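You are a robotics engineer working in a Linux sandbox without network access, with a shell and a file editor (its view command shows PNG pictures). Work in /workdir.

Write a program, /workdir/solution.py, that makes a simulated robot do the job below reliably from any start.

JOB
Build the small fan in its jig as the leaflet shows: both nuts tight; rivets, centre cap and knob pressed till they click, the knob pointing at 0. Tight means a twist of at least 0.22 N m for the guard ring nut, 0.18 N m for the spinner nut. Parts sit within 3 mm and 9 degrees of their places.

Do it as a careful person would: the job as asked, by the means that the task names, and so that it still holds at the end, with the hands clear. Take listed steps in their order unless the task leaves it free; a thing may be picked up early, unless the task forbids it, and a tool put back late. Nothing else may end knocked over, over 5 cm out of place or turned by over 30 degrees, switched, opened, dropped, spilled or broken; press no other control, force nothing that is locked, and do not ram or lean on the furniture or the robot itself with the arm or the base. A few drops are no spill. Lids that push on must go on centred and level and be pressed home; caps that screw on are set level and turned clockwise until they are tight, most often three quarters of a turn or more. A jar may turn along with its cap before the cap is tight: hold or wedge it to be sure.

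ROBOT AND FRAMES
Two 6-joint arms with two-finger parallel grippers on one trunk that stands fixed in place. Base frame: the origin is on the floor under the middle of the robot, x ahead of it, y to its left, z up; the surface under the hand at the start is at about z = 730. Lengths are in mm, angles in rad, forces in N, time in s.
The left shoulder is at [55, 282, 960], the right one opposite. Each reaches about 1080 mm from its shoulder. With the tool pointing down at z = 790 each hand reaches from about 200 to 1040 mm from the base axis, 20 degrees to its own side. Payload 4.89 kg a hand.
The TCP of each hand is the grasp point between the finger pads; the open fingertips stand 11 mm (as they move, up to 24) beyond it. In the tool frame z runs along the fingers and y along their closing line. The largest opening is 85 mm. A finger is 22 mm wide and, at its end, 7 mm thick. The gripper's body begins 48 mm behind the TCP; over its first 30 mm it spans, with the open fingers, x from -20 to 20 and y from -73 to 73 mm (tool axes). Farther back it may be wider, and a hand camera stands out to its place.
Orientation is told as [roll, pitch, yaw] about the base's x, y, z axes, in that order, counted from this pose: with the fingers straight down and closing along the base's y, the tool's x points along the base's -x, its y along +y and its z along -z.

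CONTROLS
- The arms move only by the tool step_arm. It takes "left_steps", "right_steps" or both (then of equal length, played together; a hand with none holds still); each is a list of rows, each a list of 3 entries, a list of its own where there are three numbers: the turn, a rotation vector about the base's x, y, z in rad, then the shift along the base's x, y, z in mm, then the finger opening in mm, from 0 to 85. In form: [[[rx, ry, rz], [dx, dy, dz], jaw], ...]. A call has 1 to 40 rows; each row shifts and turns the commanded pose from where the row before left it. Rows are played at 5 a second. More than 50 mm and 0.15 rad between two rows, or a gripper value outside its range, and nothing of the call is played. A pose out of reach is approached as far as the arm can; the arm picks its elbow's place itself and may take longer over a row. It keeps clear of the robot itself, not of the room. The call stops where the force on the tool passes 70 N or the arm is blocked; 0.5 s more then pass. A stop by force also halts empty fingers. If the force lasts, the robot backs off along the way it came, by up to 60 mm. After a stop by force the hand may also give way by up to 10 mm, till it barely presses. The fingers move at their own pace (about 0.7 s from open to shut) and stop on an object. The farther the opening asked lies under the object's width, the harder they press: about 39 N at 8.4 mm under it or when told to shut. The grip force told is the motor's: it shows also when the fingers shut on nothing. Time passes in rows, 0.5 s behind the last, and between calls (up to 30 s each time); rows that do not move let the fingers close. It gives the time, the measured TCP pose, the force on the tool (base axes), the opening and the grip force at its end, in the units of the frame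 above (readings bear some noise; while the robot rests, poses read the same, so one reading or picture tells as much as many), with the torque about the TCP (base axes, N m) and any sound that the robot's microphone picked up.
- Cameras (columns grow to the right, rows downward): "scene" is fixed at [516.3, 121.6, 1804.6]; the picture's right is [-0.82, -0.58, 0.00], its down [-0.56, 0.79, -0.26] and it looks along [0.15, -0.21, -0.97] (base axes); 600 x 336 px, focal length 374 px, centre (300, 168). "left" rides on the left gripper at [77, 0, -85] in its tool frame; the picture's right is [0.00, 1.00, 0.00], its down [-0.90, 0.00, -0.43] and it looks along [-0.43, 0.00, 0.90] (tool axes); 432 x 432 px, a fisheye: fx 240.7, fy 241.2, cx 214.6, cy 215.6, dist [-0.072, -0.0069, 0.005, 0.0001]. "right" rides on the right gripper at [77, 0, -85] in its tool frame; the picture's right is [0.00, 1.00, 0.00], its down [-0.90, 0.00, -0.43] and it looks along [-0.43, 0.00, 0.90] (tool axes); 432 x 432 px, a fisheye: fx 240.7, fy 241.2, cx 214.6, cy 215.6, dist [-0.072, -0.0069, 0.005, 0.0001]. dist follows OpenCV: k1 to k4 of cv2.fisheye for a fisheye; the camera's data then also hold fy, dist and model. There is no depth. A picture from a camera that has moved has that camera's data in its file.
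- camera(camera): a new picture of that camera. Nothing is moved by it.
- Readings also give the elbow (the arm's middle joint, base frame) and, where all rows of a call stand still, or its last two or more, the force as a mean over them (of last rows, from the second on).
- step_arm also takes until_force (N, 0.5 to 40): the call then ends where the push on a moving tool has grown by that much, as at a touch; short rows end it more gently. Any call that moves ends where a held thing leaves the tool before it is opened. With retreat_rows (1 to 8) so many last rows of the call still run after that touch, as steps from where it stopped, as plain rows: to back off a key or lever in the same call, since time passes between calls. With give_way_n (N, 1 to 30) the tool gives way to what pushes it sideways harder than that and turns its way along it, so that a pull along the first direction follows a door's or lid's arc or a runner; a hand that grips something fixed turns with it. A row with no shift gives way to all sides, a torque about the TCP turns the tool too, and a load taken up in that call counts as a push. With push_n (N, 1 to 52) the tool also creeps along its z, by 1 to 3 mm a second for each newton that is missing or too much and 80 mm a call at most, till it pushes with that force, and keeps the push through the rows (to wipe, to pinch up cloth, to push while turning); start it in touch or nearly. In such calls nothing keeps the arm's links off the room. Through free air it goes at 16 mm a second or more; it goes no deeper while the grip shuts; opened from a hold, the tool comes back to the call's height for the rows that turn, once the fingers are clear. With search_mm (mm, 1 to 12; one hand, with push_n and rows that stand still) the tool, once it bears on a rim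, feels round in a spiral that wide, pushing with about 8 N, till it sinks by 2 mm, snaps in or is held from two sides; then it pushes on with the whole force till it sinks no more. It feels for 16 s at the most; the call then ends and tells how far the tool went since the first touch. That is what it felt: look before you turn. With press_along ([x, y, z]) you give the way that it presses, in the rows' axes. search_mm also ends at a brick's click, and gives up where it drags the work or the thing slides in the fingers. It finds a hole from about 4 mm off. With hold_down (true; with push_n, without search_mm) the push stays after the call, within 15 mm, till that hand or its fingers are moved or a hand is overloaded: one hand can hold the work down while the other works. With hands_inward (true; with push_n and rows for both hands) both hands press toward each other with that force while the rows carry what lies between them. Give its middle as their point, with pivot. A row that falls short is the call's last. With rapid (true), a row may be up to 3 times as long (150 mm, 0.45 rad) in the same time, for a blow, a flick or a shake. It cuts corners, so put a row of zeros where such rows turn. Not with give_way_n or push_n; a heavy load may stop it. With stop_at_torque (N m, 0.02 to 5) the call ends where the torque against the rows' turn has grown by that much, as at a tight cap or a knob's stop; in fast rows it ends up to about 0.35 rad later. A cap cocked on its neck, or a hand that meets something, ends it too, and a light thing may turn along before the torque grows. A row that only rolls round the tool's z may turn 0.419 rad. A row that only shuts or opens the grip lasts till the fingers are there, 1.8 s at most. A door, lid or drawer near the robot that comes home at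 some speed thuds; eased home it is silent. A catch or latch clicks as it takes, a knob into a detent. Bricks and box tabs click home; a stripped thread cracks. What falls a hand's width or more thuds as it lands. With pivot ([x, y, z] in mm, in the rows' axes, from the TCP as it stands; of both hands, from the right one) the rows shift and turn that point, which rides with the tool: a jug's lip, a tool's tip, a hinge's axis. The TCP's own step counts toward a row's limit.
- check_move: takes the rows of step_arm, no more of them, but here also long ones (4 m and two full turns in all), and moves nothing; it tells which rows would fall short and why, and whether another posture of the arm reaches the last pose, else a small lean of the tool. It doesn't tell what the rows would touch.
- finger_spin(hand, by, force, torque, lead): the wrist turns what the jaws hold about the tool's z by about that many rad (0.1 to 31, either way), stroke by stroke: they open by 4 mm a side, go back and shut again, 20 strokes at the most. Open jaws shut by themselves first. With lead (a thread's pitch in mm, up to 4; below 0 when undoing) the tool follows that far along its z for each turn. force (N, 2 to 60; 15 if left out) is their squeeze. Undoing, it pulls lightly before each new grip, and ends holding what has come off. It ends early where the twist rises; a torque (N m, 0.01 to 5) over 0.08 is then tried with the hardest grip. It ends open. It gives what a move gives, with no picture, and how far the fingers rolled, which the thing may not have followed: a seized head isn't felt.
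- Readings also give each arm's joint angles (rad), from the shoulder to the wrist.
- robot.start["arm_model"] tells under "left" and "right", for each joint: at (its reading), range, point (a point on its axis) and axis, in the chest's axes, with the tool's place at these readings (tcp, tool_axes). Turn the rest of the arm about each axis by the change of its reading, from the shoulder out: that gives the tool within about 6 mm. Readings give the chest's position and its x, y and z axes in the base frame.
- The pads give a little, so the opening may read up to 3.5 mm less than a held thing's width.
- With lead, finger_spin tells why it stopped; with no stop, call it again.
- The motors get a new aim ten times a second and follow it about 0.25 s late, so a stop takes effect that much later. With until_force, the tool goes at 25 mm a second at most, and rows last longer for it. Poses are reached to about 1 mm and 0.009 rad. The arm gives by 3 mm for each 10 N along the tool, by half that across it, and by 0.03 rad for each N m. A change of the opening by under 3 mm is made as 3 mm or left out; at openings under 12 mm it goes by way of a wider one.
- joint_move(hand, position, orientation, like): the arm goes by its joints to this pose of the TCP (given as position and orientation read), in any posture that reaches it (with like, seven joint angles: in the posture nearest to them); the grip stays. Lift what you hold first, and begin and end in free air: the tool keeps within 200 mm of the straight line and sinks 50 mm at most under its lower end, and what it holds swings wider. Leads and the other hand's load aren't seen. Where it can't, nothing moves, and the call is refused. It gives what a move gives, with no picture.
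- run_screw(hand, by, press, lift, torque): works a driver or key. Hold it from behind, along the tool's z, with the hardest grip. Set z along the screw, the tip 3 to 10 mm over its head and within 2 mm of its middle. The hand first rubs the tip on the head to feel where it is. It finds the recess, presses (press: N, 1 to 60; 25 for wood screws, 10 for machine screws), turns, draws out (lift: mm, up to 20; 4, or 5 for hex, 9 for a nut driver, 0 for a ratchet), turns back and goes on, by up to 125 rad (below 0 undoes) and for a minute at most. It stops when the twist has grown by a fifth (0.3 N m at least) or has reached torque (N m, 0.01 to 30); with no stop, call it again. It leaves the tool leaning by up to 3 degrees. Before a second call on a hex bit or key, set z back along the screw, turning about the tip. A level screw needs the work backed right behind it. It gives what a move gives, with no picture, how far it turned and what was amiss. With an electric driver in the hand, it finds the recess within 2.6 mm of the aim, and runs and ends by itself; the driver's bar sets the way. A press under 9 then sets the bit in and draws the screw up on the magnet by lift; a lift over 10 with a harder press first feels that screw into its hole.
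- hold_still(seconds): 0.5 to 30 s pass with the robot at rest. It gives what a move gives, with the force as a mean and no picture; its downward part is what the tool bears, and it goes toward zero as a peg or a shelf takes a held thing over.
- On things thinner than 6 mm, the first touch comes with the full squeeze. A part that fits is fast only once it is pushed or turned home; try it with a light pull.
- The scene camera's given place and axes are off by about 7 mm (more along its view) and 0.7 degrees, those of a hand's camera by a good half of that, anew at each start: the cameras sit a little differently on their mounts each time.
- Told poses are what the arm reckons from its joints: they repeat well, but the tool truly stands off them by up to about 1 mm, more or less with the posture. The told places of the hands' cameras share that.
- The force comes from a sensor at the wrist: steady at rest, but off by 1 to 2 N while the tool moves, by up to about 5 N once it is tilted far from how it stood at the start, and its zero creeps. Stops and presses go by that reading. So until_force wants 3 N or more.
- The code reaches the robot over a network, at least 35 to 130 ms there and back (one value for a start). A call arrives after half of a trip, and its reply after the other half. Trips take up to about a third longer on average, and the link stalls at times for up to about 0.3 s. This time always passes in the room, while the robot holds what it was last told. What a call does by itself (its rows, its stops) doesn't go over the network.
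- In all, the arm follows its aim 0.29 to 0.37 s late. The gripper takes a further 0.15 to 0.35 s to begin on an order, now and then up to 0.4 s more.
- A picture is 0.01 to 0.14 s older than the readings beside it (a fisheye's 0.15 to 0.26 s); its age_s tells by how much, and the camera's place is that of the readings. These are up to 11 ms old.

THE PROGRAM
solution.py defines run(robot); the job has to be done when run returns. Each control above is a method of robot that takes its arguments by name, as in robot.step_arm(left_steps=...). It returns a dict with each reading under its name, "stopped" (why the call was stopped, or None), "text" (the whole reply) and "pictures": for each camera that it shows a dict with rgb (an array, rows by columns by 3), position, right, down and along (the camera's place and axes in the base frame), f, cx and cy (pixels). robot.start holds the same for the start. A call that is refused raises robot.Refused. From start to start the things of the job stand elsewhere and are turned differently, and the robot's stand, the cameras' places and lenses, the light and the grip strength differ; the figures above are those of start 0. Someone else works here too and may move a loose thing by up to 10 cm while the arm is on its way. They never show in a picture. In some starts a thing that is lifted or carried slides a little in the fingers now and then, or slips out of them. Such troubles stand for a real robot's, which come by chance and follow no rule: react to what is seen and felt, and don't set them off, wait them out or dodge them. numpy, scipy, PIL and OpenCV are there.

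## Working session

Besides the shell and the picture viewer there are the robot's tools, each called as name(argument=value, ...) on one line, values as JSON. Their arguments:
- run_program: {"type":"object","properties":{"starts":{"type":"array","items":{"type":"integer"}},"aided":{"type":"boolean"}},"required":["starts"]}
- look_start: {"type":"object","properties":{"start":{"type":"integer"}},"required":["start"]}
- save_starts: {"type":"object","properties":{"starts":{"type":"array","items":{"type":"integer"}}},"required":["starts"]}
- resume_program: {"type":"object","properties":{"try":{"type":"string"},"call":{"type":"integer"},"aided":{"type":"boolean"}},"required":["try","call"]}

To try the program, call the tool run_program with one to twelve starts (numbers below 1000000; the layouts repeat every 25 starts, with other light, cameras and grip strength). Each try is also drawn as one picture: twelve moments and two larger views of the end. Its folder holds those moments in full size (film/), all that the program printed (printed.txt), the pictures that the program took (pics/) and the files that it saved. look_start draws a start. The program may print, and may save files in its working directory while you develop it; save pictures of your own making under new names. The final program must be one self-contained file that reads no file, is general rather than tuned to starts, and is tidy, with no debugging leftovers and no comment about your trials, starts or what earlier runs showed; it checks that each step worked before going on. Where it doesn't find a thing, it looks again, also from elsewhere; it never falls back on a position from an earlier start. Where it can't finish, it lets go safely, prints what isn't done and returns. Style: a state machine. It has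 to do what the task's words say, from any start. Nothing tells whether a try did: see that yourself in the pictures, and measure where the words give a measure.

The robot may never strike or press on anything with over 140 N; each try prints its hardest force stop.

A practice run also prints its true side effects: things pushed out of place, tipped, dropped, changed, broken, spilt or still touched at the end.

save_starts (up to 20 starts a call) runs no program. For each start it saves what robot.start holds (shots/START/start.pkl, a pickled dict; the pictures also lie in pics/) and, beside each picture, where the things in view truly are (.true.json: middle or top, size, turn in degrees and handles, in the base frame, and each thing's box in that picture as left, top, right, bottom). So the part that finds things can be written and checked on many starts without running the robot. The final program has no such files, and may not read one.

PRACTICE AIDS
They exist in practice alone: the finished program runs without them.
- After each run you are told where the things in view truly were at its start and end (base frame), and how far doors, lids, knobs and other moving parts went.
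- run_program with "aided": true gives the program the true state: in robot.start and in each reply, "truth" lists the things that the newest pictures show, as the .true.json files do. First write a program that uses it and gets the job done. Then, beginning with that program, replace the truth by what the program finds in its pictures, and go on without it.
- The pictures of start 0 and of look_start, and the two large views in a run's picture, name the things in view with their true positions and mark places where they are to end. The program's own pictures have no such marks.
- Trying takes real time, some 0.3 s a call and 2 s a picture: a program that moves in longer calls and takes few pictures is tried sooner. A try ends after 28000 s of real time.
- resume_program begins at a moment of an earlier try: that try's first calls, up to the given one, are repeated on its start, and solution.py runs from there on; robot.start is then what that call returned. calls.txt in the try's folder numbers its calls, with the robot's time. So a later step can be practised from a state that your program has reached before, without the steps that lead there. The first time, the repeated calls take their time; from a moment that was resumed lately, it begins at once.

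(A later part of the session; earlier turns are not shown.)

```bash
cd /workdir && ls && wc -l src/*.py dev/*.py && cat src/a_base.py src/b_arm.py
```

```text
build.sh
dev
pics
runs
shots
solution.py
src
start0
tmp
    89 src/a_base.py
   161 src/b_arm.py
   263 src/c_vision.py
    81 src/d_jig.py
   375 src/e_parts.py
    79 src/f_find.py
   177 src/g_cell.py
    96 src/h_plan.py
   335 src/i_job.py
    16 dev/e1.py
    22 dev/e2.py
    18 dev/e3.py
    12 dev/e4.py
    17 dev/e5.py
    16 dev/e6.py
    27 dev/e7.py
    46 dev/e8.py
    24 dev/e9.py
    22 dev/edge.py
    41 dev/geo.py
    65 dev/harness.py
    48 dev/main.py
    14 dev/mont.py
    31 dev/mv.py
    54 dev/off.py
     9 dev/sim.py
    23 dev/view.py
  2161 total
"""Build the small fan in its jig.

Lengths are in mm, angles in rad.  Poses are 4 x 4 matrices.  The jig frame has its origin on the
motor's axis at the height of the table top, with x pointing from the dial to the motor.
"""
from collections import Counter, namedtuple
from copy import copy
from functools import lru_cache

import cv2
import numpy as np
from scipy.ndimage import map_coordinates, maximum_filter
from scipy.spatial.transform import Rotation

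UP = np.array([0.0, 0.0, 1.0])
DOWN_AXES = np.diag([-1.0, 1.0, -1.0])


class Setback(Exception):
    """A step did not work this time; it may be tried again."""


# ---------------------------------------------------------------- poses

def turn(vector):
    return Rotation.from_rotvec(vector).as_matrix()


def pose(position=(0, 0, 0), axes=None, yaw=0.0):
    T = np.eye(4)
    T[:3, :3] = turn([0, 0, yaw]) if axes is None else axes
    T[:3, 3] = position
    return T


def tool_pose(position, yaw=0.0, lean=0.0, roll=0.0):
    """Fingers down, then leaning forward (away from the hand's camera), then turned by yaw."""
    return pose(position, Rotation.from_euler("xyz", [roll, -lean, yaw]).as_matrix() @ DOWN_AXES)


def inverse(T):
    return pose(-T[:3, :3].T @ T[:3, 3], T[:3, :3].T)


def apply(T, points):
    return np.asarray(points, float) @ T[:3, :3].T + T[:3, 3]


def shifted(T, by):
    return pose(T[:3, 3] + by, T[:3, :3])


def raised(T, height):
    return shifted(T, UP * height)


def nudged(T, step):
    """T moved in its own frame by three lengths and three turns."""
    return T @ pose(step[:3], turn(step[3:]))


def difference(A, B):
    """The shift and the turn, in base axes, that lead from A to B."""
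    return B[:3, 3] - A[:3, 3], Rotation.from_matrix(B[:3, :3] @ A[:3, :3].T).as_rotvec()


def distance(A, B):
    return float(np.linalg.norm(A[:3, 3] - B[:3, 3]))


def yaw_of(T):
    return float(np.arctan2(T[1, 0] - T[0, 1], T[0, 0] + T[1, 1]))


def tilt_of(T):
    return float(np.arccos(np.clip(T[2, 2], -1, 1)))


def wrap(angle, period=2 * np.pi):
    return (angle + period / 2) % period - period / 2


def unit(v):
    return v / (np.linalg.norm(v, axis=-1, keepdims=True) + 1e-12)


def heading(angle):
    return np.stack([np.cos(angle), np.sin(angle), 0 * np.asarray(angle, float)], -1)


# ---------------------------------------------------------------- the arms

CAMERA_PLACE, CAMERA_AXIS = np.array([77.0, 0.0, -85.0]), np.array([-0.43, 0.0, 0.903])
OPEN = 85.0


def fingertip(opening):
    """How far the fingertips stand beyond the TCP; they advance as the linkage closes."""
    swing = (opening / 2 - 4.9) / 57.1
    return 11.0 + 0.93 * (57.1 * np.sqrt(1 - swing ** 2) - 43.0)


@lru_cache(maxsize=None)
def hull(opening):
    """Points on the outside of the gripper and its camera, in the tool frame."""
    tip, half = fingertip(opening), opening / 2
    finger = [(11, half + out, tip - back) for out, back in (
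        (0, 0), (3.5, 0), (7, 0), (0, 7), (9, 7), (0, 14), (11, 12), (13, 18), (17, 24), (21, 30))]
    sections = [*finger, (14, half + 24, tip - 36), (20, half + 31, -48), (20, 68, -72),
                *((20, y, -48) for y in np.arange(0, half + 20, 14))]
    points = [(x * a, y * b, z) for x, y, z in sections for a in (-1, -0.5, 0, 0.5, 1) for b in (-1, 1)]
    around = heading(np.arange(16) * np.pi / 8)
    body = [around * radius + UP * z for radius, z in ((30, -72), (40, -80), (42, -110), (46, -140), (46, -170))]
    box = np.array([(a, b, c) for a in (-20, 0, 20) for b in (-18, 0, 18) for c in (-20, 14)])
    return np.vstack([points, *body, CAMERA_PLACE + box])


# What is left of the arm's length, of the room before the trunk and of the wrist's range (below zero: nothing);
# the last joint's angle; where the wrist's joints are.
Posture = namedtuple("Posture", "stretch room supple roll wrist")


class Reach:
    """Closed-form reach of one arm in its usual posture, from the robot's arm model."""

    def __init__(self, model, chest):
        points, axes = np.array(model["point"]) + chest, np.array(model["axis"])
        tcp, side = np.array(model["tcp"]) + chest, axes[1]

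        def span(a, b):
            return np.linalg.norm(np.cross(b - a, side))

        self.base = points[0]
        self.length = span(points[1], points[3]) + span(points[3], points[4])
        self.neck = abs((points[6] - points[5]) @ axes[5])
        self.hand = abs((tcp - points[5]) @ axes[6])
        self.offset = (points[6] - points[0]) @ side
        self.roll_limit = model["range"][6][1] - 0.12

    def solve(self, T):
        x, z = T[:3, 0], T[:3, 2]
        centre = T[:3, 3] - self.hand * z
        flat = (centre - self.base)[:2]
        bearing = np.arctan2(flat[1], flat[0]) - np.arcsin(np.clip(self.offset / np.hypot(*flat), -1, 1))
        ahead = heading(bearing)
        across = np.array([-z[2] * ahead[0], -z[2] * ahead[1], z @ ahead])
        axis = unit(across)
        wrist = centre - self.neck * axis
        out, high = (wrist - self.base) @ ahead, wrist[2] - self.base[2]
        roll = np.arctan2(-axis @ T[:3, 1], -axis @ x)
        supple = min(self.roll_limit - abs(roll), np.linalg.norm(across) - 0.45)
        return Posture(self.length - np.hypot(out, high), out - 215.0, 200.0 * supple, roll, np.array([centre, wrist]))


class Hand:
    """One arm with its gripper and camera."""

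    def __init__(self, robot, name, start):
        self.robot, self.name = robot, name
        self.side = 1 if name == "left" else -1
        self.reach = Reach(start["arm_model"][name], np.array(start["chest position"]))
        self.mount = np.zeros(6)
        self.jaw, self.clicked = OPEN, False
        self.read(start)
        self.aim = self.at

    def read(self, reply):
        roll, pitch, yaw = reply[self.name + "_orientation"]
        self.at = tool_pose(reply[self.name + "_position"], yaw, -pitch, roll)
        self.force = np.array(reply[self.name + "_wrist_force"])
        self.width = reply[self.name + "_grip_width"]
        self.stopped, self.text = reply["stopped"] or "", reply["text"]
        self.clicked |= any(line.startswith("heard") and ("snap" in line or "click" in line)
                            for line in self.text.split("\n"))

    def play(self, path, rest=0, **options):
        """Play the poses as rows, then `rest` still rows.  True if nothing stopped the hand."""
        path = list(path)
        path += [path[-1] if path else self.aim] * rest
        for first in range(0, len(path), 40):
            rows = []
            for T in path[first:first + 40]:
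                shift, rotation = difference(self.aim, T)
                shift, rotation = shift.round(1), rotation.round(3)
                rows.append([rotation.tolist(), shift.tolist(), round(float(self.jaw), 1)])
                self.aim = pose(self.aim[:3, 3] + shift, turn(rotation) @ self.aim[:3, :3])
            self.read(self.robot.step_arm(**{self.name + "_steps": rows}, **options))
            if self.stopped or "out of reach" in self.text:
                self.aim = self.at
                return False
        return True

    def line(self, goal, stride=30.0, start=None):
        start = self.aim if start is None else start
        shift, rotation = difference(start, goal)
        count = int(max(1, np.ceil(np.linalg.norm(shift) / stride), np.ceil(np.linalg.norm(rotation) / 0.12)))
        return [pose(start[:3, 3] + shift * k / count, turn(rotation * k / count) @ start[:3, :3])
                for k in range(1, count + 1)]

    def glide(self, path, rest=2):
        """Follow the poses through free air.  At rest the aim is drawn toward where the hand truly is."""
        if not self.play(path, rest):
            raise Setback(f"the {self.name} hand was held up: {self.stopped or 'out of reach'}")
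        if rest >= 2:
            shift, rotation = difference(self.aim, self.at)
            self.aim = pose(self.aim[:3, 3] + shift * (1.0 if np.linalg.norm(shift) > 1.5 else 0.3),
                            turn(rotation * (1.0 if np.linalg.norm(rotation) > 0.018 else 0.3)) @ self.aim[:3, :3])

    def move(self, goal, stride=30.0, rest=2):
        self.glide(self.line(goal, stride), rest)

    def settle(self, goal, tolerance):
        """Move to the goal, and take out what the joints' dead band leaves by short hops."""
        self.move(goal, 10.0)
        for _ in range(4):
            shift, rotation = difference(self.at, goal)
            if np.linalg.norm(shift[:2]) < tolerance and np.linalg.norm(rotation) < 0.025 * tolerance:
                return
            hop = pose(goal[:3, 3] + UP * 2.5, turn([0, 0, 0.02]) @ goal[:3, :3])
            self.glide([hop, hop, goal])

    def touch(self, way, force, stride=2.0):
        """Shift by the vector till the hand meets something.  True if it did."""
        start = self.aim
        if self.play(self.line(shifted(start, way), stride), until_force=force):
            return False
        if "as was asked" not in self.stopped:
            raise Setback(f"the {self.name} hand was held up: {self.stopped or 'out of reach'}")
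        self.aim = shifted(start, unit(way) * (difference(start, self.at)[0] @ unit(way)))
        return True

    def press(self, force, **options):
        """Push straight down with the force, then ease off.  Returns the pose under the push."""
        self.play([], rest=7, push_n=force, press_along=[0, 0, -1], **options)
        pressed = self.at
        if not self.stopped:
            self.play([], rest=5, push_n=2.0, press_along=[0, 0, -1])
        self.aim = self.at
        return pressed

    def spin(self, **options):
        self.read(self.robot.finger_spin(hand=self.name, **options))
        self.aim, self.jaw = self.at, self.width

    def grip(self, opening):
        self.jaw = float(np.clip(opening, 0.0, OPEN))
        self.play([], rest=1)

    def picture(self):
        return View(self.robot.camera(camera=self.name)["pictures"][self.name], self)
```

```bash
cd /workdir && cat src/i_job.py
```

```text
# ---------------------------------------------------------------- the job

Thread = namedtuple("Thread", "pitch torque")
CLICK = "click"
# entry: how far above its seat the part may first meet something.  rest: how far above it the part
# stands, at most, once it has gone in and before it is fastened.
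Step = namedtuple("Step", "part entry rest fastening")
STEPS = [Step(BASKET, 48.0, 2.5, None), Step(RING_NUT, 45.0, 15.0, Thread(2.0, 0.34)), Step(HUB, 27.0, 2.5, None),
         *[Step(BLADE, 17.5, 3.0, None)] * 3, Step(SPINNER, 10.0, 9.5, Thread(1.0, 0.29)),
         Step(GRILLE, 14.0, 3.5, None), *[Step(RIVET, 16.0, 5.0, CLICK)] * 4,
         Step(CAP, 13.0, 3.0, CLICK), Step(KNOB, 14.0, 3.0, CLICK)]
MOST_SETBACKS = 8
ON_THE_BOARD, IN_A_HOLE = "on the board", "in a hole"


class Assembly:
    """The state machine.  Each state is a method that returns the next state; a setback leads to `recover`."""

    def __init__(self, robot):
        self.robot, self.cell = robot, Cell(robot)
        self.surveyed, self.setbacks = False, 0
        self.found = self.plan = self.goal = self.held = None
        self.halting, self.sweep = False, []

    def run(self, state=None):
        state = state or self.survey
        while state:
            try:
                state = state()
            except (Setback, self.robot.Refused) as trouble:
                print(f"{self.step.part.name if self.step else 'end'}: {trouble}")
                self.setbacks += 1
                state = self.recover if self.setbacks < MOST_SETBACKS + 3 else self.report

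    @property
    def step(self):
        return STEPS[len(self.cell.built)] if len(self.cell.built) < len(STEPS) else None

    def wanted(self):
        return Counter(step.part for step in STEPS[len(self.cell.built):])

    def pose_of(self, part):
        return next(found.pose for found in self.cell.built if found.part is part)

    def seats(self):
        """The poses in which the present step's part may end."""
        cell, part = self.cell, self.step.part
        if part is BLADE:
            return self.vacant([P @ pose([14.7, 0, 3.0]) for P in HUB.turns(self.pose_of(HUB))])
        if part is RIVET:
            return RIVET.turns(self.holes()[0])
        if part is KNOB:
            return [cell.in_jig([*DIAL[:2], 46.0])]
        base, height = {BASKET: (None, 84.0), RING_NUT: (None, 87.0), HUB: (None, 105.0), SPINNER: (HUB, 123.0),
                        GRILLE: (BASKET, 127.5), CAP: (GRILLE, 160.0)}[part]
        base = self.pose_of(base) if base else cell.jig
        return part.turns(pose([*base[:2, 3], cell.jig[2, 3] + height], yaw=yaw_of(base)))

    def vacant(self, seats):
        return [P for P in seats if all(distance(P, found.pose) > 8 for found in self.cell.built)]

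    def holes(self):
        """The seats that still lack a rivet, the hardest to reach first."""
        tabs = apply(self.pose_of(GRILLE), GRILLE.tabs())
        seats = self.vacant([pose([*tab[:2], self.cell.jig[2, 3] + 120.0]) for tab in tabs])
        return sorted(seats, key=lambda P: -P[0, 3] - 0.5 * P[1, 3])

    def hands(self):
        return [self.cell.right] if self.step.part in (RIVET, BLADE) else [self.cell.left, self.cell.right]

    def above_seat(self, T):
        """How far the held part is above its goal when the tool is at T."""
        return apply(T @ self.held, np.zeros(3))[2] - self.goal[2, 3]

    def check_grip(self):
        hand = self.plan.hand
        if not self.plan.grasp.width - min(3.6, 0.6 * self.plan.grasp.width) < hand.width < self.plan.grasp.width + 3.5:
            raise Setback(f"the fingers are {hand.width:.1f} mm apart, not on the part")

    def let_go(self):
        cell, hand = self.cell, self.plan.hand
        hand.grip(max(hand.width, self.plan.grasp.width + LETTING_GO))
        self.held = None
        hand.glide([cell.within_reach(hand, raised(hand.aim, way)) for way in (3, 7, 12, 18, 26)])

    # ---- states

    def survey(self):
        cell = self.cell
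        cell.survey()
        for place in SWEEP[:4]:
            self.look_over(place)
        cell.unseen, self.surveyed = 0.0, True
        return self.find

    def look_over(self, place):
        target = apply(self.cell.jig, [*place, 20.0])
        self.cell.take_stock(self.cell.look(self.cell.hand_for(target), target, 280.0), self.wanted())

    def find(self):
        """Choose a loose part of the step's kind; if none is known, look over the table for one."""
        cell, part = self.cell, self.step.part
        known = [found for found in cell.loose if found.part is part]
        in_the_way = [found for found in cell.loose if part is BASKET and self.setbacks < 3 and found.trust > 0.6
                      and not isinstance(found.part, Guard) and under_guard(cell, centre_of(found), found.part.radius)]
        known = in_the_way or known
        if known:
            self.found = max(known, key=lambda found: found.trust + 0.5 * (tilt_of(found.pose) < 0.5))
            return self.examine
        if not self.sweep:
            near = apply(inverse(cell.jig), centre_of(self.found))[:2] if self.found else np.zeros(2)
            self.sweep = sorted(SWEEP, key=lambda place: np.linalg.norm(place - near))
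        self.look_over(self.sweep.pop(0))
        if not self.sweep and not any(found.part is part for found in cell.loose):
            raise Setback("it is not in sight")
        return self.find

    def examine(self):
        """Measure the chosen part's pose from two sides."""
        cell, part, centre = self.cell, self.found.part, centre_of(self.found)
        views = cell.look_twice(cell.hand_for(centre), centre, part.viewing)
        cell.take_stock(views[-1], self.wanted())
        if centre[2] - cell.jig[2, 3] > 60:
            found = locate(views, part, [self.found.pose], 10, (8, 8, 6, 0.12, 0.12, 0.3))
        else:
            found = locate(views, part, part.guesses(cell, centre), 10)
            found = locate(views, part, part.guesses(cell, centre_of(found)), 4) if found.trust > 0.1 else found
        others = [other for other in cell.loose if other.part is not part or
                  np.linalg.norm(centre_of(other) - centre_of(found if found.trust > LEAST_TRUST else self.found)) > 9]
        if found.trust <= LEAST_TRUST:
            cell.loose = others
            self.setbacks += 0.34
            if self.setbacks >= MOST_SETBACKS:
                raise Setback("it cannot be made out")
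            return self.find
        cell.loose, self.found, self.sweep = others + [found], found, []
        return self.choose_grasp

    def choose_grasp(self):
        """Plan the move to the seat; where no grasp serves both ends, to a halt on the way."""
        cell, step, found = self.cell, self.step, self.found
        goals, straight = self.seats(), isinstance(step.fastening, Thread)
        if found.part is not step.part:
            self.plan, self.halting = plan_aside(cell, found), ON_THE_BOARD
        else:
            self.plan, self.halting = plan_move(cell, found, goals, step.entry, self.hands(), straight), None
            if not self.plan and step.part is RIVET:
                goals = RIVET.turns(self.holes()[-1])
                self.plan, self.halting = plan_move(cell, found, goals, step.entry, self.hands()), IN_A_HOLE
            if not self.plan:
                self.plan = plan_halt(cell, found, goals, step.entry, self.hands(), straight)
                self.halting = ON_THE_BOARD
        if not self.plan:
            cell.loose = [other for other in cell.loose if other is not found] + [found._replace(trust=LEAST_TRUST)]
            raise Setback("no grasp fits")
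        self.goal = self.plan.goal
        return self.pick

    def pick(self):
        """Look once more from just above the part, grip it and lift it."""
        cell, part, plan = self.cell, self.found.part, self.plan
        hand, P = cell.take(plan.hand), plan.pick @ inverse(plan.grasp.tool)
        cell.travel(hand, backed(plan.pick, APPROACH), rest=0)
        hand.jaw = plan.opening
        hand.glide([], rest=6)
        seen, share = fit([hand.picture()], part.shape, P, (3, 3, 0.2, 0.005, 0.005, 0.03), (3, 2, 1.5), 6,
                          pose(apply(P, part.middle)))
        if share < 0.3:
            raise Setback("it is no longer where it was")
        pick = seen @ plan.grasp.tool
        hand.settle(backed(pick, 14.0), 0.7)
        if hand.touch(pick[:3, 3] - hand.aim[:3, 3], 5.0, 2.0) and distance(hand.at, pick) > 2.5:
            raise Setback("the fingers met something on the way down")
        shift = (hand.at[:3, 3] - pick[:3, 3]) @ pick[:3, :3] * [1, 0, 1]
        hand.grip(0)
        self.check_grip()
        self.held = inverse(plan.grasp.tool @ pose(shift))
        cell.loose = [other for other in cell.loose if other is not self.found]
        hand.glide([cell.within_reach(hand, raised(hand.aim, way)) for way in (2, 5, 9, 14, 19, 25, 32)], rest=1)
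        self.check_grip()
        return self.lay_down if self.halting == ON_THE_BOARD else self.carry

    def bring(self, height):
        """Carry the held part to that height above its goal, and see how it sits in the fingers."""
        cell, part, hand = self.cell, self.found.part, self.plan.hand
        cell.travel(hand, cell.within_reach(hand, raised(self.goal @ inverse(self.held), height)),
                    apply(self.held, part.body()))
        self.check_grip()
        view = hand.picture()
        pads = view.tool @ pose([0, 0, fingertip(hand.width) - 5])
        P, share = fit([view], part.shape, view.tool @ self.held, (1.0, 0.5, 0.4, 0.01, 0.012, part.play),
                       (4, 3, 2, 1.5), 0, pads)
        if share > 0.3:
            self.held = inverse(view.tool) @ P
        return view, share

    def carry(self):
        view, share = self.bring(self.step.entry + 5.0)
        if self.step.part is BLADE:
            for P in [view.tool @ self.held] + [found.pose for found in self.cell.built if found.part is BLADE]:
                view = view.past(apply(P, BLADE.root()))
            before = self.pose_of(HUB)
            hub, share = fit([view], HUB.shape, before, (1.5, 1.5, 0.3, 0.012, 0.012, 0.04), (4, 3, 2, 1.5))
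            if share > 0.3:
                self.goal = hub @ inverse(before) @ self.goal
        return self.insert

    def insert(self):
        """Lower the part into its seat, feeling for the way in if it bears on a rim."""
        step, hand = self.step, self.plan.hand
        hand.clicked = False
        hand.settle(raised(self.goal @ inverse(self.held), step.entry), 0.4 if step.part is BLADE else 0.7)
        hand.touch(-UP * (step.entry + 2.5), 4.0, 1.5)
        rest = max(step.rest, self.plan.grasp.short + 1.5)
        if self.above_seat(hand.at) > rest or step.part is CAP:
            hand.press(6.0 if step.part is BLADE else 8.0, search_mm=2.0 if step.part is BLADE else 3.5)
        self.check_grip()
        if self.above_seat(hand.at) > rest:
            raise Setback(f"it stands {self.above_seat(hand.at):.1f} mm above its seat")
        if self.halting:
            self.cell.loose.append(Found(step.part, raised(self.goal, 2.5), 2.0))
            self.let_go()
            return self.find
        if step.fastening is CLICK:
            return self.press_held
        return self.screw if step.fastening else self.release

    def screw(self):
        """Turn the nut down its thread till the twist is reached."""
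        step, hand = self.step, self.plan.hand
        thread, held = step.fastening, self.held
        hand.play([], rest=4, push_n=6.0)
        self.cell.loose.append(Found(step.part, hand.at @ held, 2.0))
        for _ in range(8):
            hand.spin(by=31.0, force=20.0, torque=thread.torque, lead=thread.pitch)
            if hand.stopped or self.above_seat(hand.at) < -1.5:
                break
        gap, tight = self.above_seat(hand.at), "torque asked for" in hand.stopped
        self.let_go()
        if not tight or gap > 5.0:
            raise Setback(f"it is not tight, {gap:.1f} mm above its seat")
        self.cell.loose.pop()
        return self.accept(self.goal)

    def press_held(self):
        hand = self.plan.hand
        if not hand.clicked and -hand.aim[2, 2] > 0.75:
            hand.press(26.0)
        self.goal = raised(hand.at @ self.held, -self.above_seat(hand.at)) if self.step.part is RIVET else self.goal
        self.let_go()
        return self.accept(self.goal) if hand.clicked else self.press_home

    def press_home(self):
        """Press on the part's top with the shut fingertips till it clicks."""
        cell, part, hand = self.cell, self.step.part, self.plan.hand
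        top, rings = self.goal[:3, 3] + UP * part.height, cell.rings()
        cell.loose.append(Found(part, raised(self.goal, 2.0), 2.0))
        tools = [pinch(top + UP * 2 * np.sin(lean), yaw, lean, 0, 9.0 * (lean > 0))
                 for lean in np.arange(0, 0.7, 0.12) for yaw in np.arange(24) * np.pi / 12]
        _, k = first_clear(cell, hand, tools, ranked(cell, hand, tools, 10.0), 0, rings, 0.5)
        if k is None:
            raise Setback("its top is out of reach")
        hand.grip(0)
        cell.travel(hand, raised(tools[k], 10.0))
        hand.touch(-UP * 13.0, 4.0, 1.5)
        for force in (30.0, 51.0, 52.0):
            if not hand.clicked:
                hand.press(force)
        hand.glide([cell.within_reach(hand, raised(hand.aim, way)) for way in (4, 12, 22)])
        if not hand.clicked:
            raise Setback("it did not click")
        cell.loose.pop()
        return self.accept(self.goal)

    def release(self):
        """Let go, and see from two sides that the part sits in its seat."""
        cell, part, hand = self.cell, self.step.part, self.plan.hand
        cell.loose.append(Found(part, self.goal, 2.0))
        self.let_go()
        views = cell.look_twice(cell.right, apply(self.goal, part.middle * (part is not BLADE)), part.viewing, 0.0)
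        P, share = fit(views, part.shape, self.goal, (3, 3, 2, 0.04, 0.06, 0.06), (5, 4, 3, 2, 1.5), 4)
        shift, rotation = difference(self.goal, P)
        if share < 0.25 or np.linalg.norm(shift) > 4.0 or np.linalg.norm(rotation) > (0.2 if part is BLADE else 0.09):
            raise Setback("it does not sit in its seat")
        cell.loose.pop()
        return self.accept(P)

    def accept(self, P):
        self.cell.built.append(Found(self.step.part, P, 1.0))
        self.found, self.setbacks = None, 0
        return self.find if self.step else self.finish

    def lay_down(self):
        """Set the held part down at its goal on the board."""
        hand = self.plan.hand
        self.bring(12.0)
        hand.move(raised(self.goal @ inverse(self.held), 8.0))
        hand.touch(-UP * 10.0, 4.0, 1.5)
        self.found = Found(self.found.part, self.found.part.settled(self.goal), 2.0)
        self.cell.loose.append(self.found)
        self.let_go()
        return self.find

    def recover(self):
        """Get the hand clear, then try again from where things stand, or give up."""
        cell = self.cell
        if not self.surveyed:
            return self.survey if self.setbacks < 3 else self.finish
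        if not self.step:
            return self.finish
        if self.plan:
            hand = self.plan.hand
            if self.held is not None and hand.width < 0.4 * self.plan.grasp.width:
                self.held = None
            if self.held is None:
                hand.grip(max(hand.width, self.plan.opening))
            hand.glide([cell.within_reach(hand, raised(hand.aim, way)) for way in (3, 8, 15, 25)])
        if self.held is not None:
            return self.carry if self.setbacks < MOST_SETBACKS and self.halting != ON_THE_BOARD else self.finish
        return self.find if self.setbacks < MOST_SETBACKS else self.finish

    def finish(self):
        for hand in (self.cell.right, self.cell.left):
            self.cell.park(hand)
        return self.report

    def report(self):
        missing = [step.part.name for step in STEPS[len(self.cell.built):]]
        print("Not done: " + ", ".join(missing) if missing else "The fan is built.")


def run(robot):
    Assembly(robot).run()
```

```bash
cd /workdir && cat src/g_cell.py src/h_plan.py
```

```text
# ---------------------------------------------------------------- the work cell

SWEEP = [(-130, 170), (-110, 330), (-130, -170), (-170, -350), (10, -280), (10, 280), (-120, 470), (-120, -470)]


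class Cell:
    """Both hands, the jig's pose and what stands in the way; moves through free air."""

    def __init__(self, robot):
        self.left, self.right = Hand(robot, "left", robot.start), Hand(robot, "right", robot.start)
        self.jig = pose([800.0, -50.0, 730.0])
        self.loose, self.built = [], []
        self.unseen = 170.0      # how high things may stand where nobody has looked yet

    def in_jig(self, position, yaw=0.0):
        return self.jig @ pose(position, yaw=yaw)

    def hand_for(self, point):
        return self.left if apply(inverse(self.jig), point)[1] > 0 else self.right

    # ---- room

    def rings(self, without=None):
        """The room that the parts take."""
        return [ring for found in self.loose + self.built if found is not without
                for ring in found.part.stack(found.pose)]

    def ground(self, points, rings, margin=0.0):
        """The height of whatever stands under each point, or within margin of it."""
        fixed = np.c_[apply(self.jig, FIXED_RINGS[:, :3])[:, :2], FIXED_RINGS[:, 2:] + [0, 0, self.jig[2, 3]]]
        cx, cy, inner, outer, top = np.vstack([fixed, np.reshape(rings, (-1, 5))]).T
        away = np.hypot(points[:, :1] - cx, points[:, 1:2] - cy)
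        on_rings = (away < outer + margin) & ((away > inner - margin) | (inner == 0))
        x, y, _ = apply(inverse(self.jig), points).T[..., None]
        near, far, right, left, high = FIXED_BOXES.T
        on_boxes = (x > near - margin) & (x < far + margin) & (y > right - margin) & (y < left + margin)
        high = self.jig[2, 3] + np.maximum(high, self.unseen)
        return np.maximum((on_rings * top).max(1), (on_boxes * high).max(1))

    def clearance(self, hand, T, opening, rings, margin, load=()):
        """How far the hand, with the load's points (tool frame), is above everything."""
        points = apply(T, np.vstack([hull(round(opening)), np.reshape(load, (-1, 3))]))
        wrist = hand.reach.solve(T).wrist - UP * 65
        return min(np.min(points[:, 2] - self.ground(points, rings, margin)),
                   np.min(wrist[:, 2] - self.ground(wrist, rings, 60.0)))

    def off_wall(self, hand, T):
        """The spare room between the arm and the wall."""
        corners = apply(T, [(97, 0, -85), (0, 73, -48), (0, -73, -48), (0, 50, 12), (0, -50, 12)])
        y = apply(inverse(self.jig), np.vstack([hand.reach.solve(T).wrist, corners]))[:, 1]
        return min(y[:2].min() - 65, y[2:].min() - 20) - WALL_Y

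    def reaches(self, hand, T):
        return min(hand.reach.solve(T)[:3]) > 3 and self.off_wall(hand, T) > 0

    def within_reach(self, hand, T):
        """The pose, shifted level till the arm reaches it."""
        inward = unit((hand.reach.base - T[:3, 3]) * [1, 1, 0])
        for _ in range(100):
            posture = hand.reach.solve(T)
            way = (posture.stretch < 2) * inward - (posture.room < 0) * inward + (self.off_wall(hand, T) < 0) * self.jig[:3, 1]
            if not way.any():
                break
            T = shifted(T, 3.0 * way)
        return T

    # ---- moves

    def crossing(self, hand, goal):
        """Poses from where the hand is to the goal, turning the way that its last joint allows."""
        start = hand.aim
        normal = np.cross(start[:3, 2], goal[:3, 2])
        swing = unit(normal) * np.arctan2(np.linalg.norm(normal), start[:3, 2] @ goal[:3, 2])
        short = yaw_of((turn(swing) @ start[:3, :3]).T @ goal[:3, :3])
        for twist in (short, short - np.sign(short) * 2 * np.pi):
            count = int(max(2, distance(start, goal) / 25, np.hypot(twist, np.linalg.norm(swing)) / 0.11)) + 1
            path = [pose(start[:3, 3] + s * (goal - start)[:3, 3], turn(s * swing) @ start[:3, :3] @ turn(UP * s * twist))
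                    for s in np.linspace(0, 1, count + 1)]
            if np.abs(np.diff([hand.reach.solve(T).roll for T in path])).max() < 2.0:
                break
        return path

    def travel(self, hand, goal, load=(), rest=2):
        """Go up as far as is needed, across, and down to the goal."""
        path, rings = self.crossing(hand, goal), self.rings()
        opening = max(hand.width, hand.jaw)
        lifts = np.array([max(0.0, 12.0 - self.clearance(hand, T, opening, rings, 16.0, load)) for T in path])
        heights = np.array([T[2, 3] for T in path])
        needed = maximum_filter(heights + lifts, 3, mode="nearest")
        roof = np.minimum(np.maximum.accumulate(needed), np.maximum.accumulate(needed[::-1])[::-1])
        rows, last = [], hand.aim
        for T in [self.within_reach(hand, raised(T, lift)) for T, lift in zip(path, roof - heights)] + [goal]:
            if np.abs(T - last).max() > 1e-3:
                rows += hand.line(T, 40.0, last)
            last = T
        hand.glide(rows, rest)

    def park(self, hand):
        place = tool_pose([520.0, self.jig[1, 3] + (480.0 if hand is self.left else -330.0), 1060.0])
        if distance(hand.aim, place) > 60:
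            self.travel(hand, place, rest=0)

    def take(self, hand):
        """Make room for this hand."""
        self.park(self.right if hand is self.left else self.left)
        return hand

    # ---- looking

    def look(self, hand, target, away, yaw=0.0, lean=-0.3):
        """A picture of the target from that far along the camera's axis, or from as near as is safe."""
        axes, rings = tool_pose([0, 0, 0], yaw, lean)[:3, :3], self.rings()
        for further in np.arange(away, away + 200, 8):
            T = self.within_reach(hand, pose(target - axes @ (CAMERA_PLACE + further * CAMERA_AXIS), axes))
            if self.clearance(hand, T, OPEN, rings, 16.0) > 12:
                break
        self.travel(self.take(hand), T)
        if hand.width < OPEN - 3:
            hand.grip(OPEN)
        return hand.picture()

    def look_twice(self, hand, target, away, lean=-0.3):
        sides = sorted((-0.3 * away, 0.3 * away), key=lambda side: abs(target[1] + side - hand.aim[1, 3]))
        return [self.look(hand, target + [0, side, 0], away, lean=lean) for side in sides]

    def beside_fan(self, view):
        """The view without the fan and the jig's posts."""
        around = heading(np.arange(12) * np.pi / 6)
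        bodies = [[(-168, 0, 43, 9), (-168, 0, 43, 46), (-60, 0, 22, 50)], [(0, 0, 46, 9), (0, 0, 46, 84), (0, 0, 3, 130)]]
        bodies += [[(x, y, 10, 9), (x, y, 10, POST_TOP)] for x, y, _ in heading(POST_ANGLES) * POST_CIRCLE]
        if len(self.built) > 1:
            bodies.append([(0, 0, 26, 176), (0, 0, 92, 130), (0, 0, 92, 100)])
        if len(self.built) > 7:
            bodies += [[(0, 0, 112, 136), (0, 0, 112, 120)]]
            bodies += [[(x, y, 14, 125), (x, y, 14, 145)] for x, y, _ in heading(POST_ANGLES) * POST_CIRCLE]
        for body in bodies:
            view = view.past(apply(self.jig, np.vstack([around * r + [x, y, z] for x, y, r, z in body])))
        return view

    def take_stock(self, view, wanted):
        """Bring the list of loose parts up to date with the view; wanted tells how many there are of each."""
        view = self.beside_fan(view)

        def in_plain_sight(found):
            ray = unit(centre_of(found) - view.eye)
            return ray[2] < -0.87 and view.shows(view.project(apply(found.pose, found.part.body()))).all()

        kept = [found for found in self.loose if not in_plain_sight(found)]
        ranked = distinct(things_in(self, view, wanted) + kept, LEAST_TRUST)
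        self.loose = [found for k, found in enumerate(ranked) if
                      sum(other.part is found.part for other in ranked[:k]) < wanted.get(found.part, 0) + (found.part is RIVET)]

    def survey(self):
        """Find the jig, and with it the true seats of both cameras."""
        hand, self.unseen = self.take(self.right), 170.0
        for place in ([600, -60, 1040], [680, -60, 1070], [600, 40, 1070], [600, -180, 1070]):
            self.travel(hand, tool_pose(place))
            jig = spot_jig(hand.picture(), self.jig[2, 3])
            if jig is not None:
                break
        else:
            raise Setback("the jig is not in sight")
        self.jig, self.unseen = pose([*jig[:2, 3], self.jig[2, 3]], yaw=yaw_of(jig)), 70.0
        views = []
        for hand in (self.right, self.left):
            self.take(hand)
            views.append([])
            for place, yaw, lean in (([-75, 0, 250], 0, 0), ([-120, 0, 190], 0, 0.5), ([-80, 15, 210], 1.57, 0),
                                     ([-60, 0, 175], 0, -0.3), ([-80, -15, 210], -1.57, 0)):
                self.travel(hand, self.within_reach(hand, tool_pose(apply(self.jig, place), yaw, lean)))
                views[-1].append(hand.picture())
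        mounts, jig, borne_out = calibrate(views, self.jig)
        if borne_out < 0.45:
            raise Setback("the pictures of the jig do not agree")
        (self.right.mount, self.left.mount), self.jig = mounts, jig


# ---------------------------------------------------------------- planning a grasp

Plan = namedtuple("Plan", "cost hand grasp pick opening goal")
APPROACH = 24.0
# Ways to come down on a part: what it costs, the room left beside other things, and beside the part.
APPROACHES = ((0.0, 5.0, 7.0), (0.3, 2.0, 4.0), (0.9, 0.7, 2.0))
LETTING_GO = 8.0


def backed(T, way):
    """The tool's pose that far up, but not across the closing line of its fingers."""
    return shifted(T, way * unit(UP - T[2, 1] * T[:3, 1]))


def ranked(cell, hand, tools, headroom):
    """The numbers of the tool poses that the hand reaches from above, each with its cost, cheapest first."""
    costs = []
    for k, T in enumerate(tools):
        if cell.reaches(hand, T) and cell.reaches(hand, backed(T, headroom)):
            posture = hand.reach.solve(T)
            costs.append((0.06 * abs(posture.roll) + 0.3 * np.arccos(min(1.0, -T[2, 2]))
                          + 0.01 * max(0.0, 30 - min(posture[:3])), k))
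    return sorted(costs)


def first_clear(cell, hand, tools, order, opening, rings, margin):
    for cost, k in order:
        if all(cell.clearance(hand, backed(tools[k], way), opening, rings, margin) > 1.2 for way in (0, 10)):
            return cost, k
    return np.inf, None


def plan_move(cell, found, goals, headroom, hands, straight=False, rings=None):
    """The cheapest grasp with which one of the hands takes the part to one of the goals, or None."""
    part, rings = found.part, cell.rings(without=found) if rings is None else rings
    lies, best = part.turns(found.pose), Plan(np.inf, *[None] * 5)
    for grasp in sorted(part.grasps(found.pose), key=lambda grasp: grasp.cost):
        if grasp.cost >= best.cost or (straight and grasp.cost > 0.03):
            break
        picks, puts = [P @ grasp.tool for P in lies], [raised(P @ grasp.tool, grasp.short) for P in goals]
        for hand in hands:
            order = ranked(cell, hand, picks, APPROACH)
            if not order:
                continue
            put_cost, put = first_clear(cell, hand, puts, ranked(cell, hand, puts, headroom - grasp.short),
                                        grasp.width + LETTING_GO, rings, 1.2)
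            base = grasp.cost + put_cost + 0.1 * (hand is not cell.hand_for(found.pose[:3, 3]))
            for extra, margin, gap in APPROACHES:
                if base + extra >= best.cost:
                    break
                opening = grasp.width + 2 * gap
                cost, pick = first_clear(cell, hand, picks, order, opening, rings, margin)
                if base + extra + cost < best.cost:
                    best = Plan(base + extra + cost, hand, grasp, picks[pick], opening, goals[put])
    return best if best.hand else None


def free_places(cell, found):
    """Level poses on free stretches of the board, nearest first."""
    part, inset, spacing = found.part, min(found.part.radius, 40.0) + 12, 45 if found.part is RIVET else 20
    grid = np.array([(x, y, BOARD_TOP) for x in np.arange(BOARD_X[0] + inset, BOARD_X[1] - inset, spacing)
                     for y in np.arange(inset - BOARD_Y, BOARD_Y - inset, spacing)])
    places = apply(cell.jig, grid)
    room = part.radius + (45 if part is RIVET else 18)
    free = cell.ground(places, cell.rings(without=found), room) < places[:, 2] + 0.5
    return [pose(place) for place in sorted(places[free], key=lambda place: np.linalg.norm(place - centre_of(found)))]


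def plan_halt(cell, found, goals, headroom, hands, straight):
    """A move to a free place from where the part can go on to one of the goals, or None."""
    part, rings = found.part, cell.rings(without=found)

    def roomy(P):
        plan = plan_move(cell, Found(part, part.settled(P), 1.0), goals, headroom, hands, straight, rings)
        return plan and plan.opening - plan.grasp.width > 13

    for floor in free_places(cell, found)[:8 if part is RIVET else 200]:
        onward = [P for P in part.rests(floor, found.pose) if roomy(P)]
        plan = onward and plan_move(cell, found, [T for P in onward for T in part.turns(P)], APPROACH, hands)
        if plan:
            return plan
    return None


def plan_aside(cell, found):
    """A move to a free place well away from the guards' seat, or None."""
    places = [floor for floor in free_places(cell, found) if not under_guard(cell, floor[:3, 3], found.part.radius + 40)]
    plans = (plan_move(cell, found, [T for P in found.part.rests(floor, found.pose) for T in found.part.turns(P)],
                       APPROACH, [cell.left, cell.right]) for floor in places[:20])
    return next((plan for plan in plans if plan), None)


def under_guard(cell, point, margin):
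    return np.linalg.norm((point - cell.jig[:3, 3])[:2]) < BASKET.radius + 25 + margin
```

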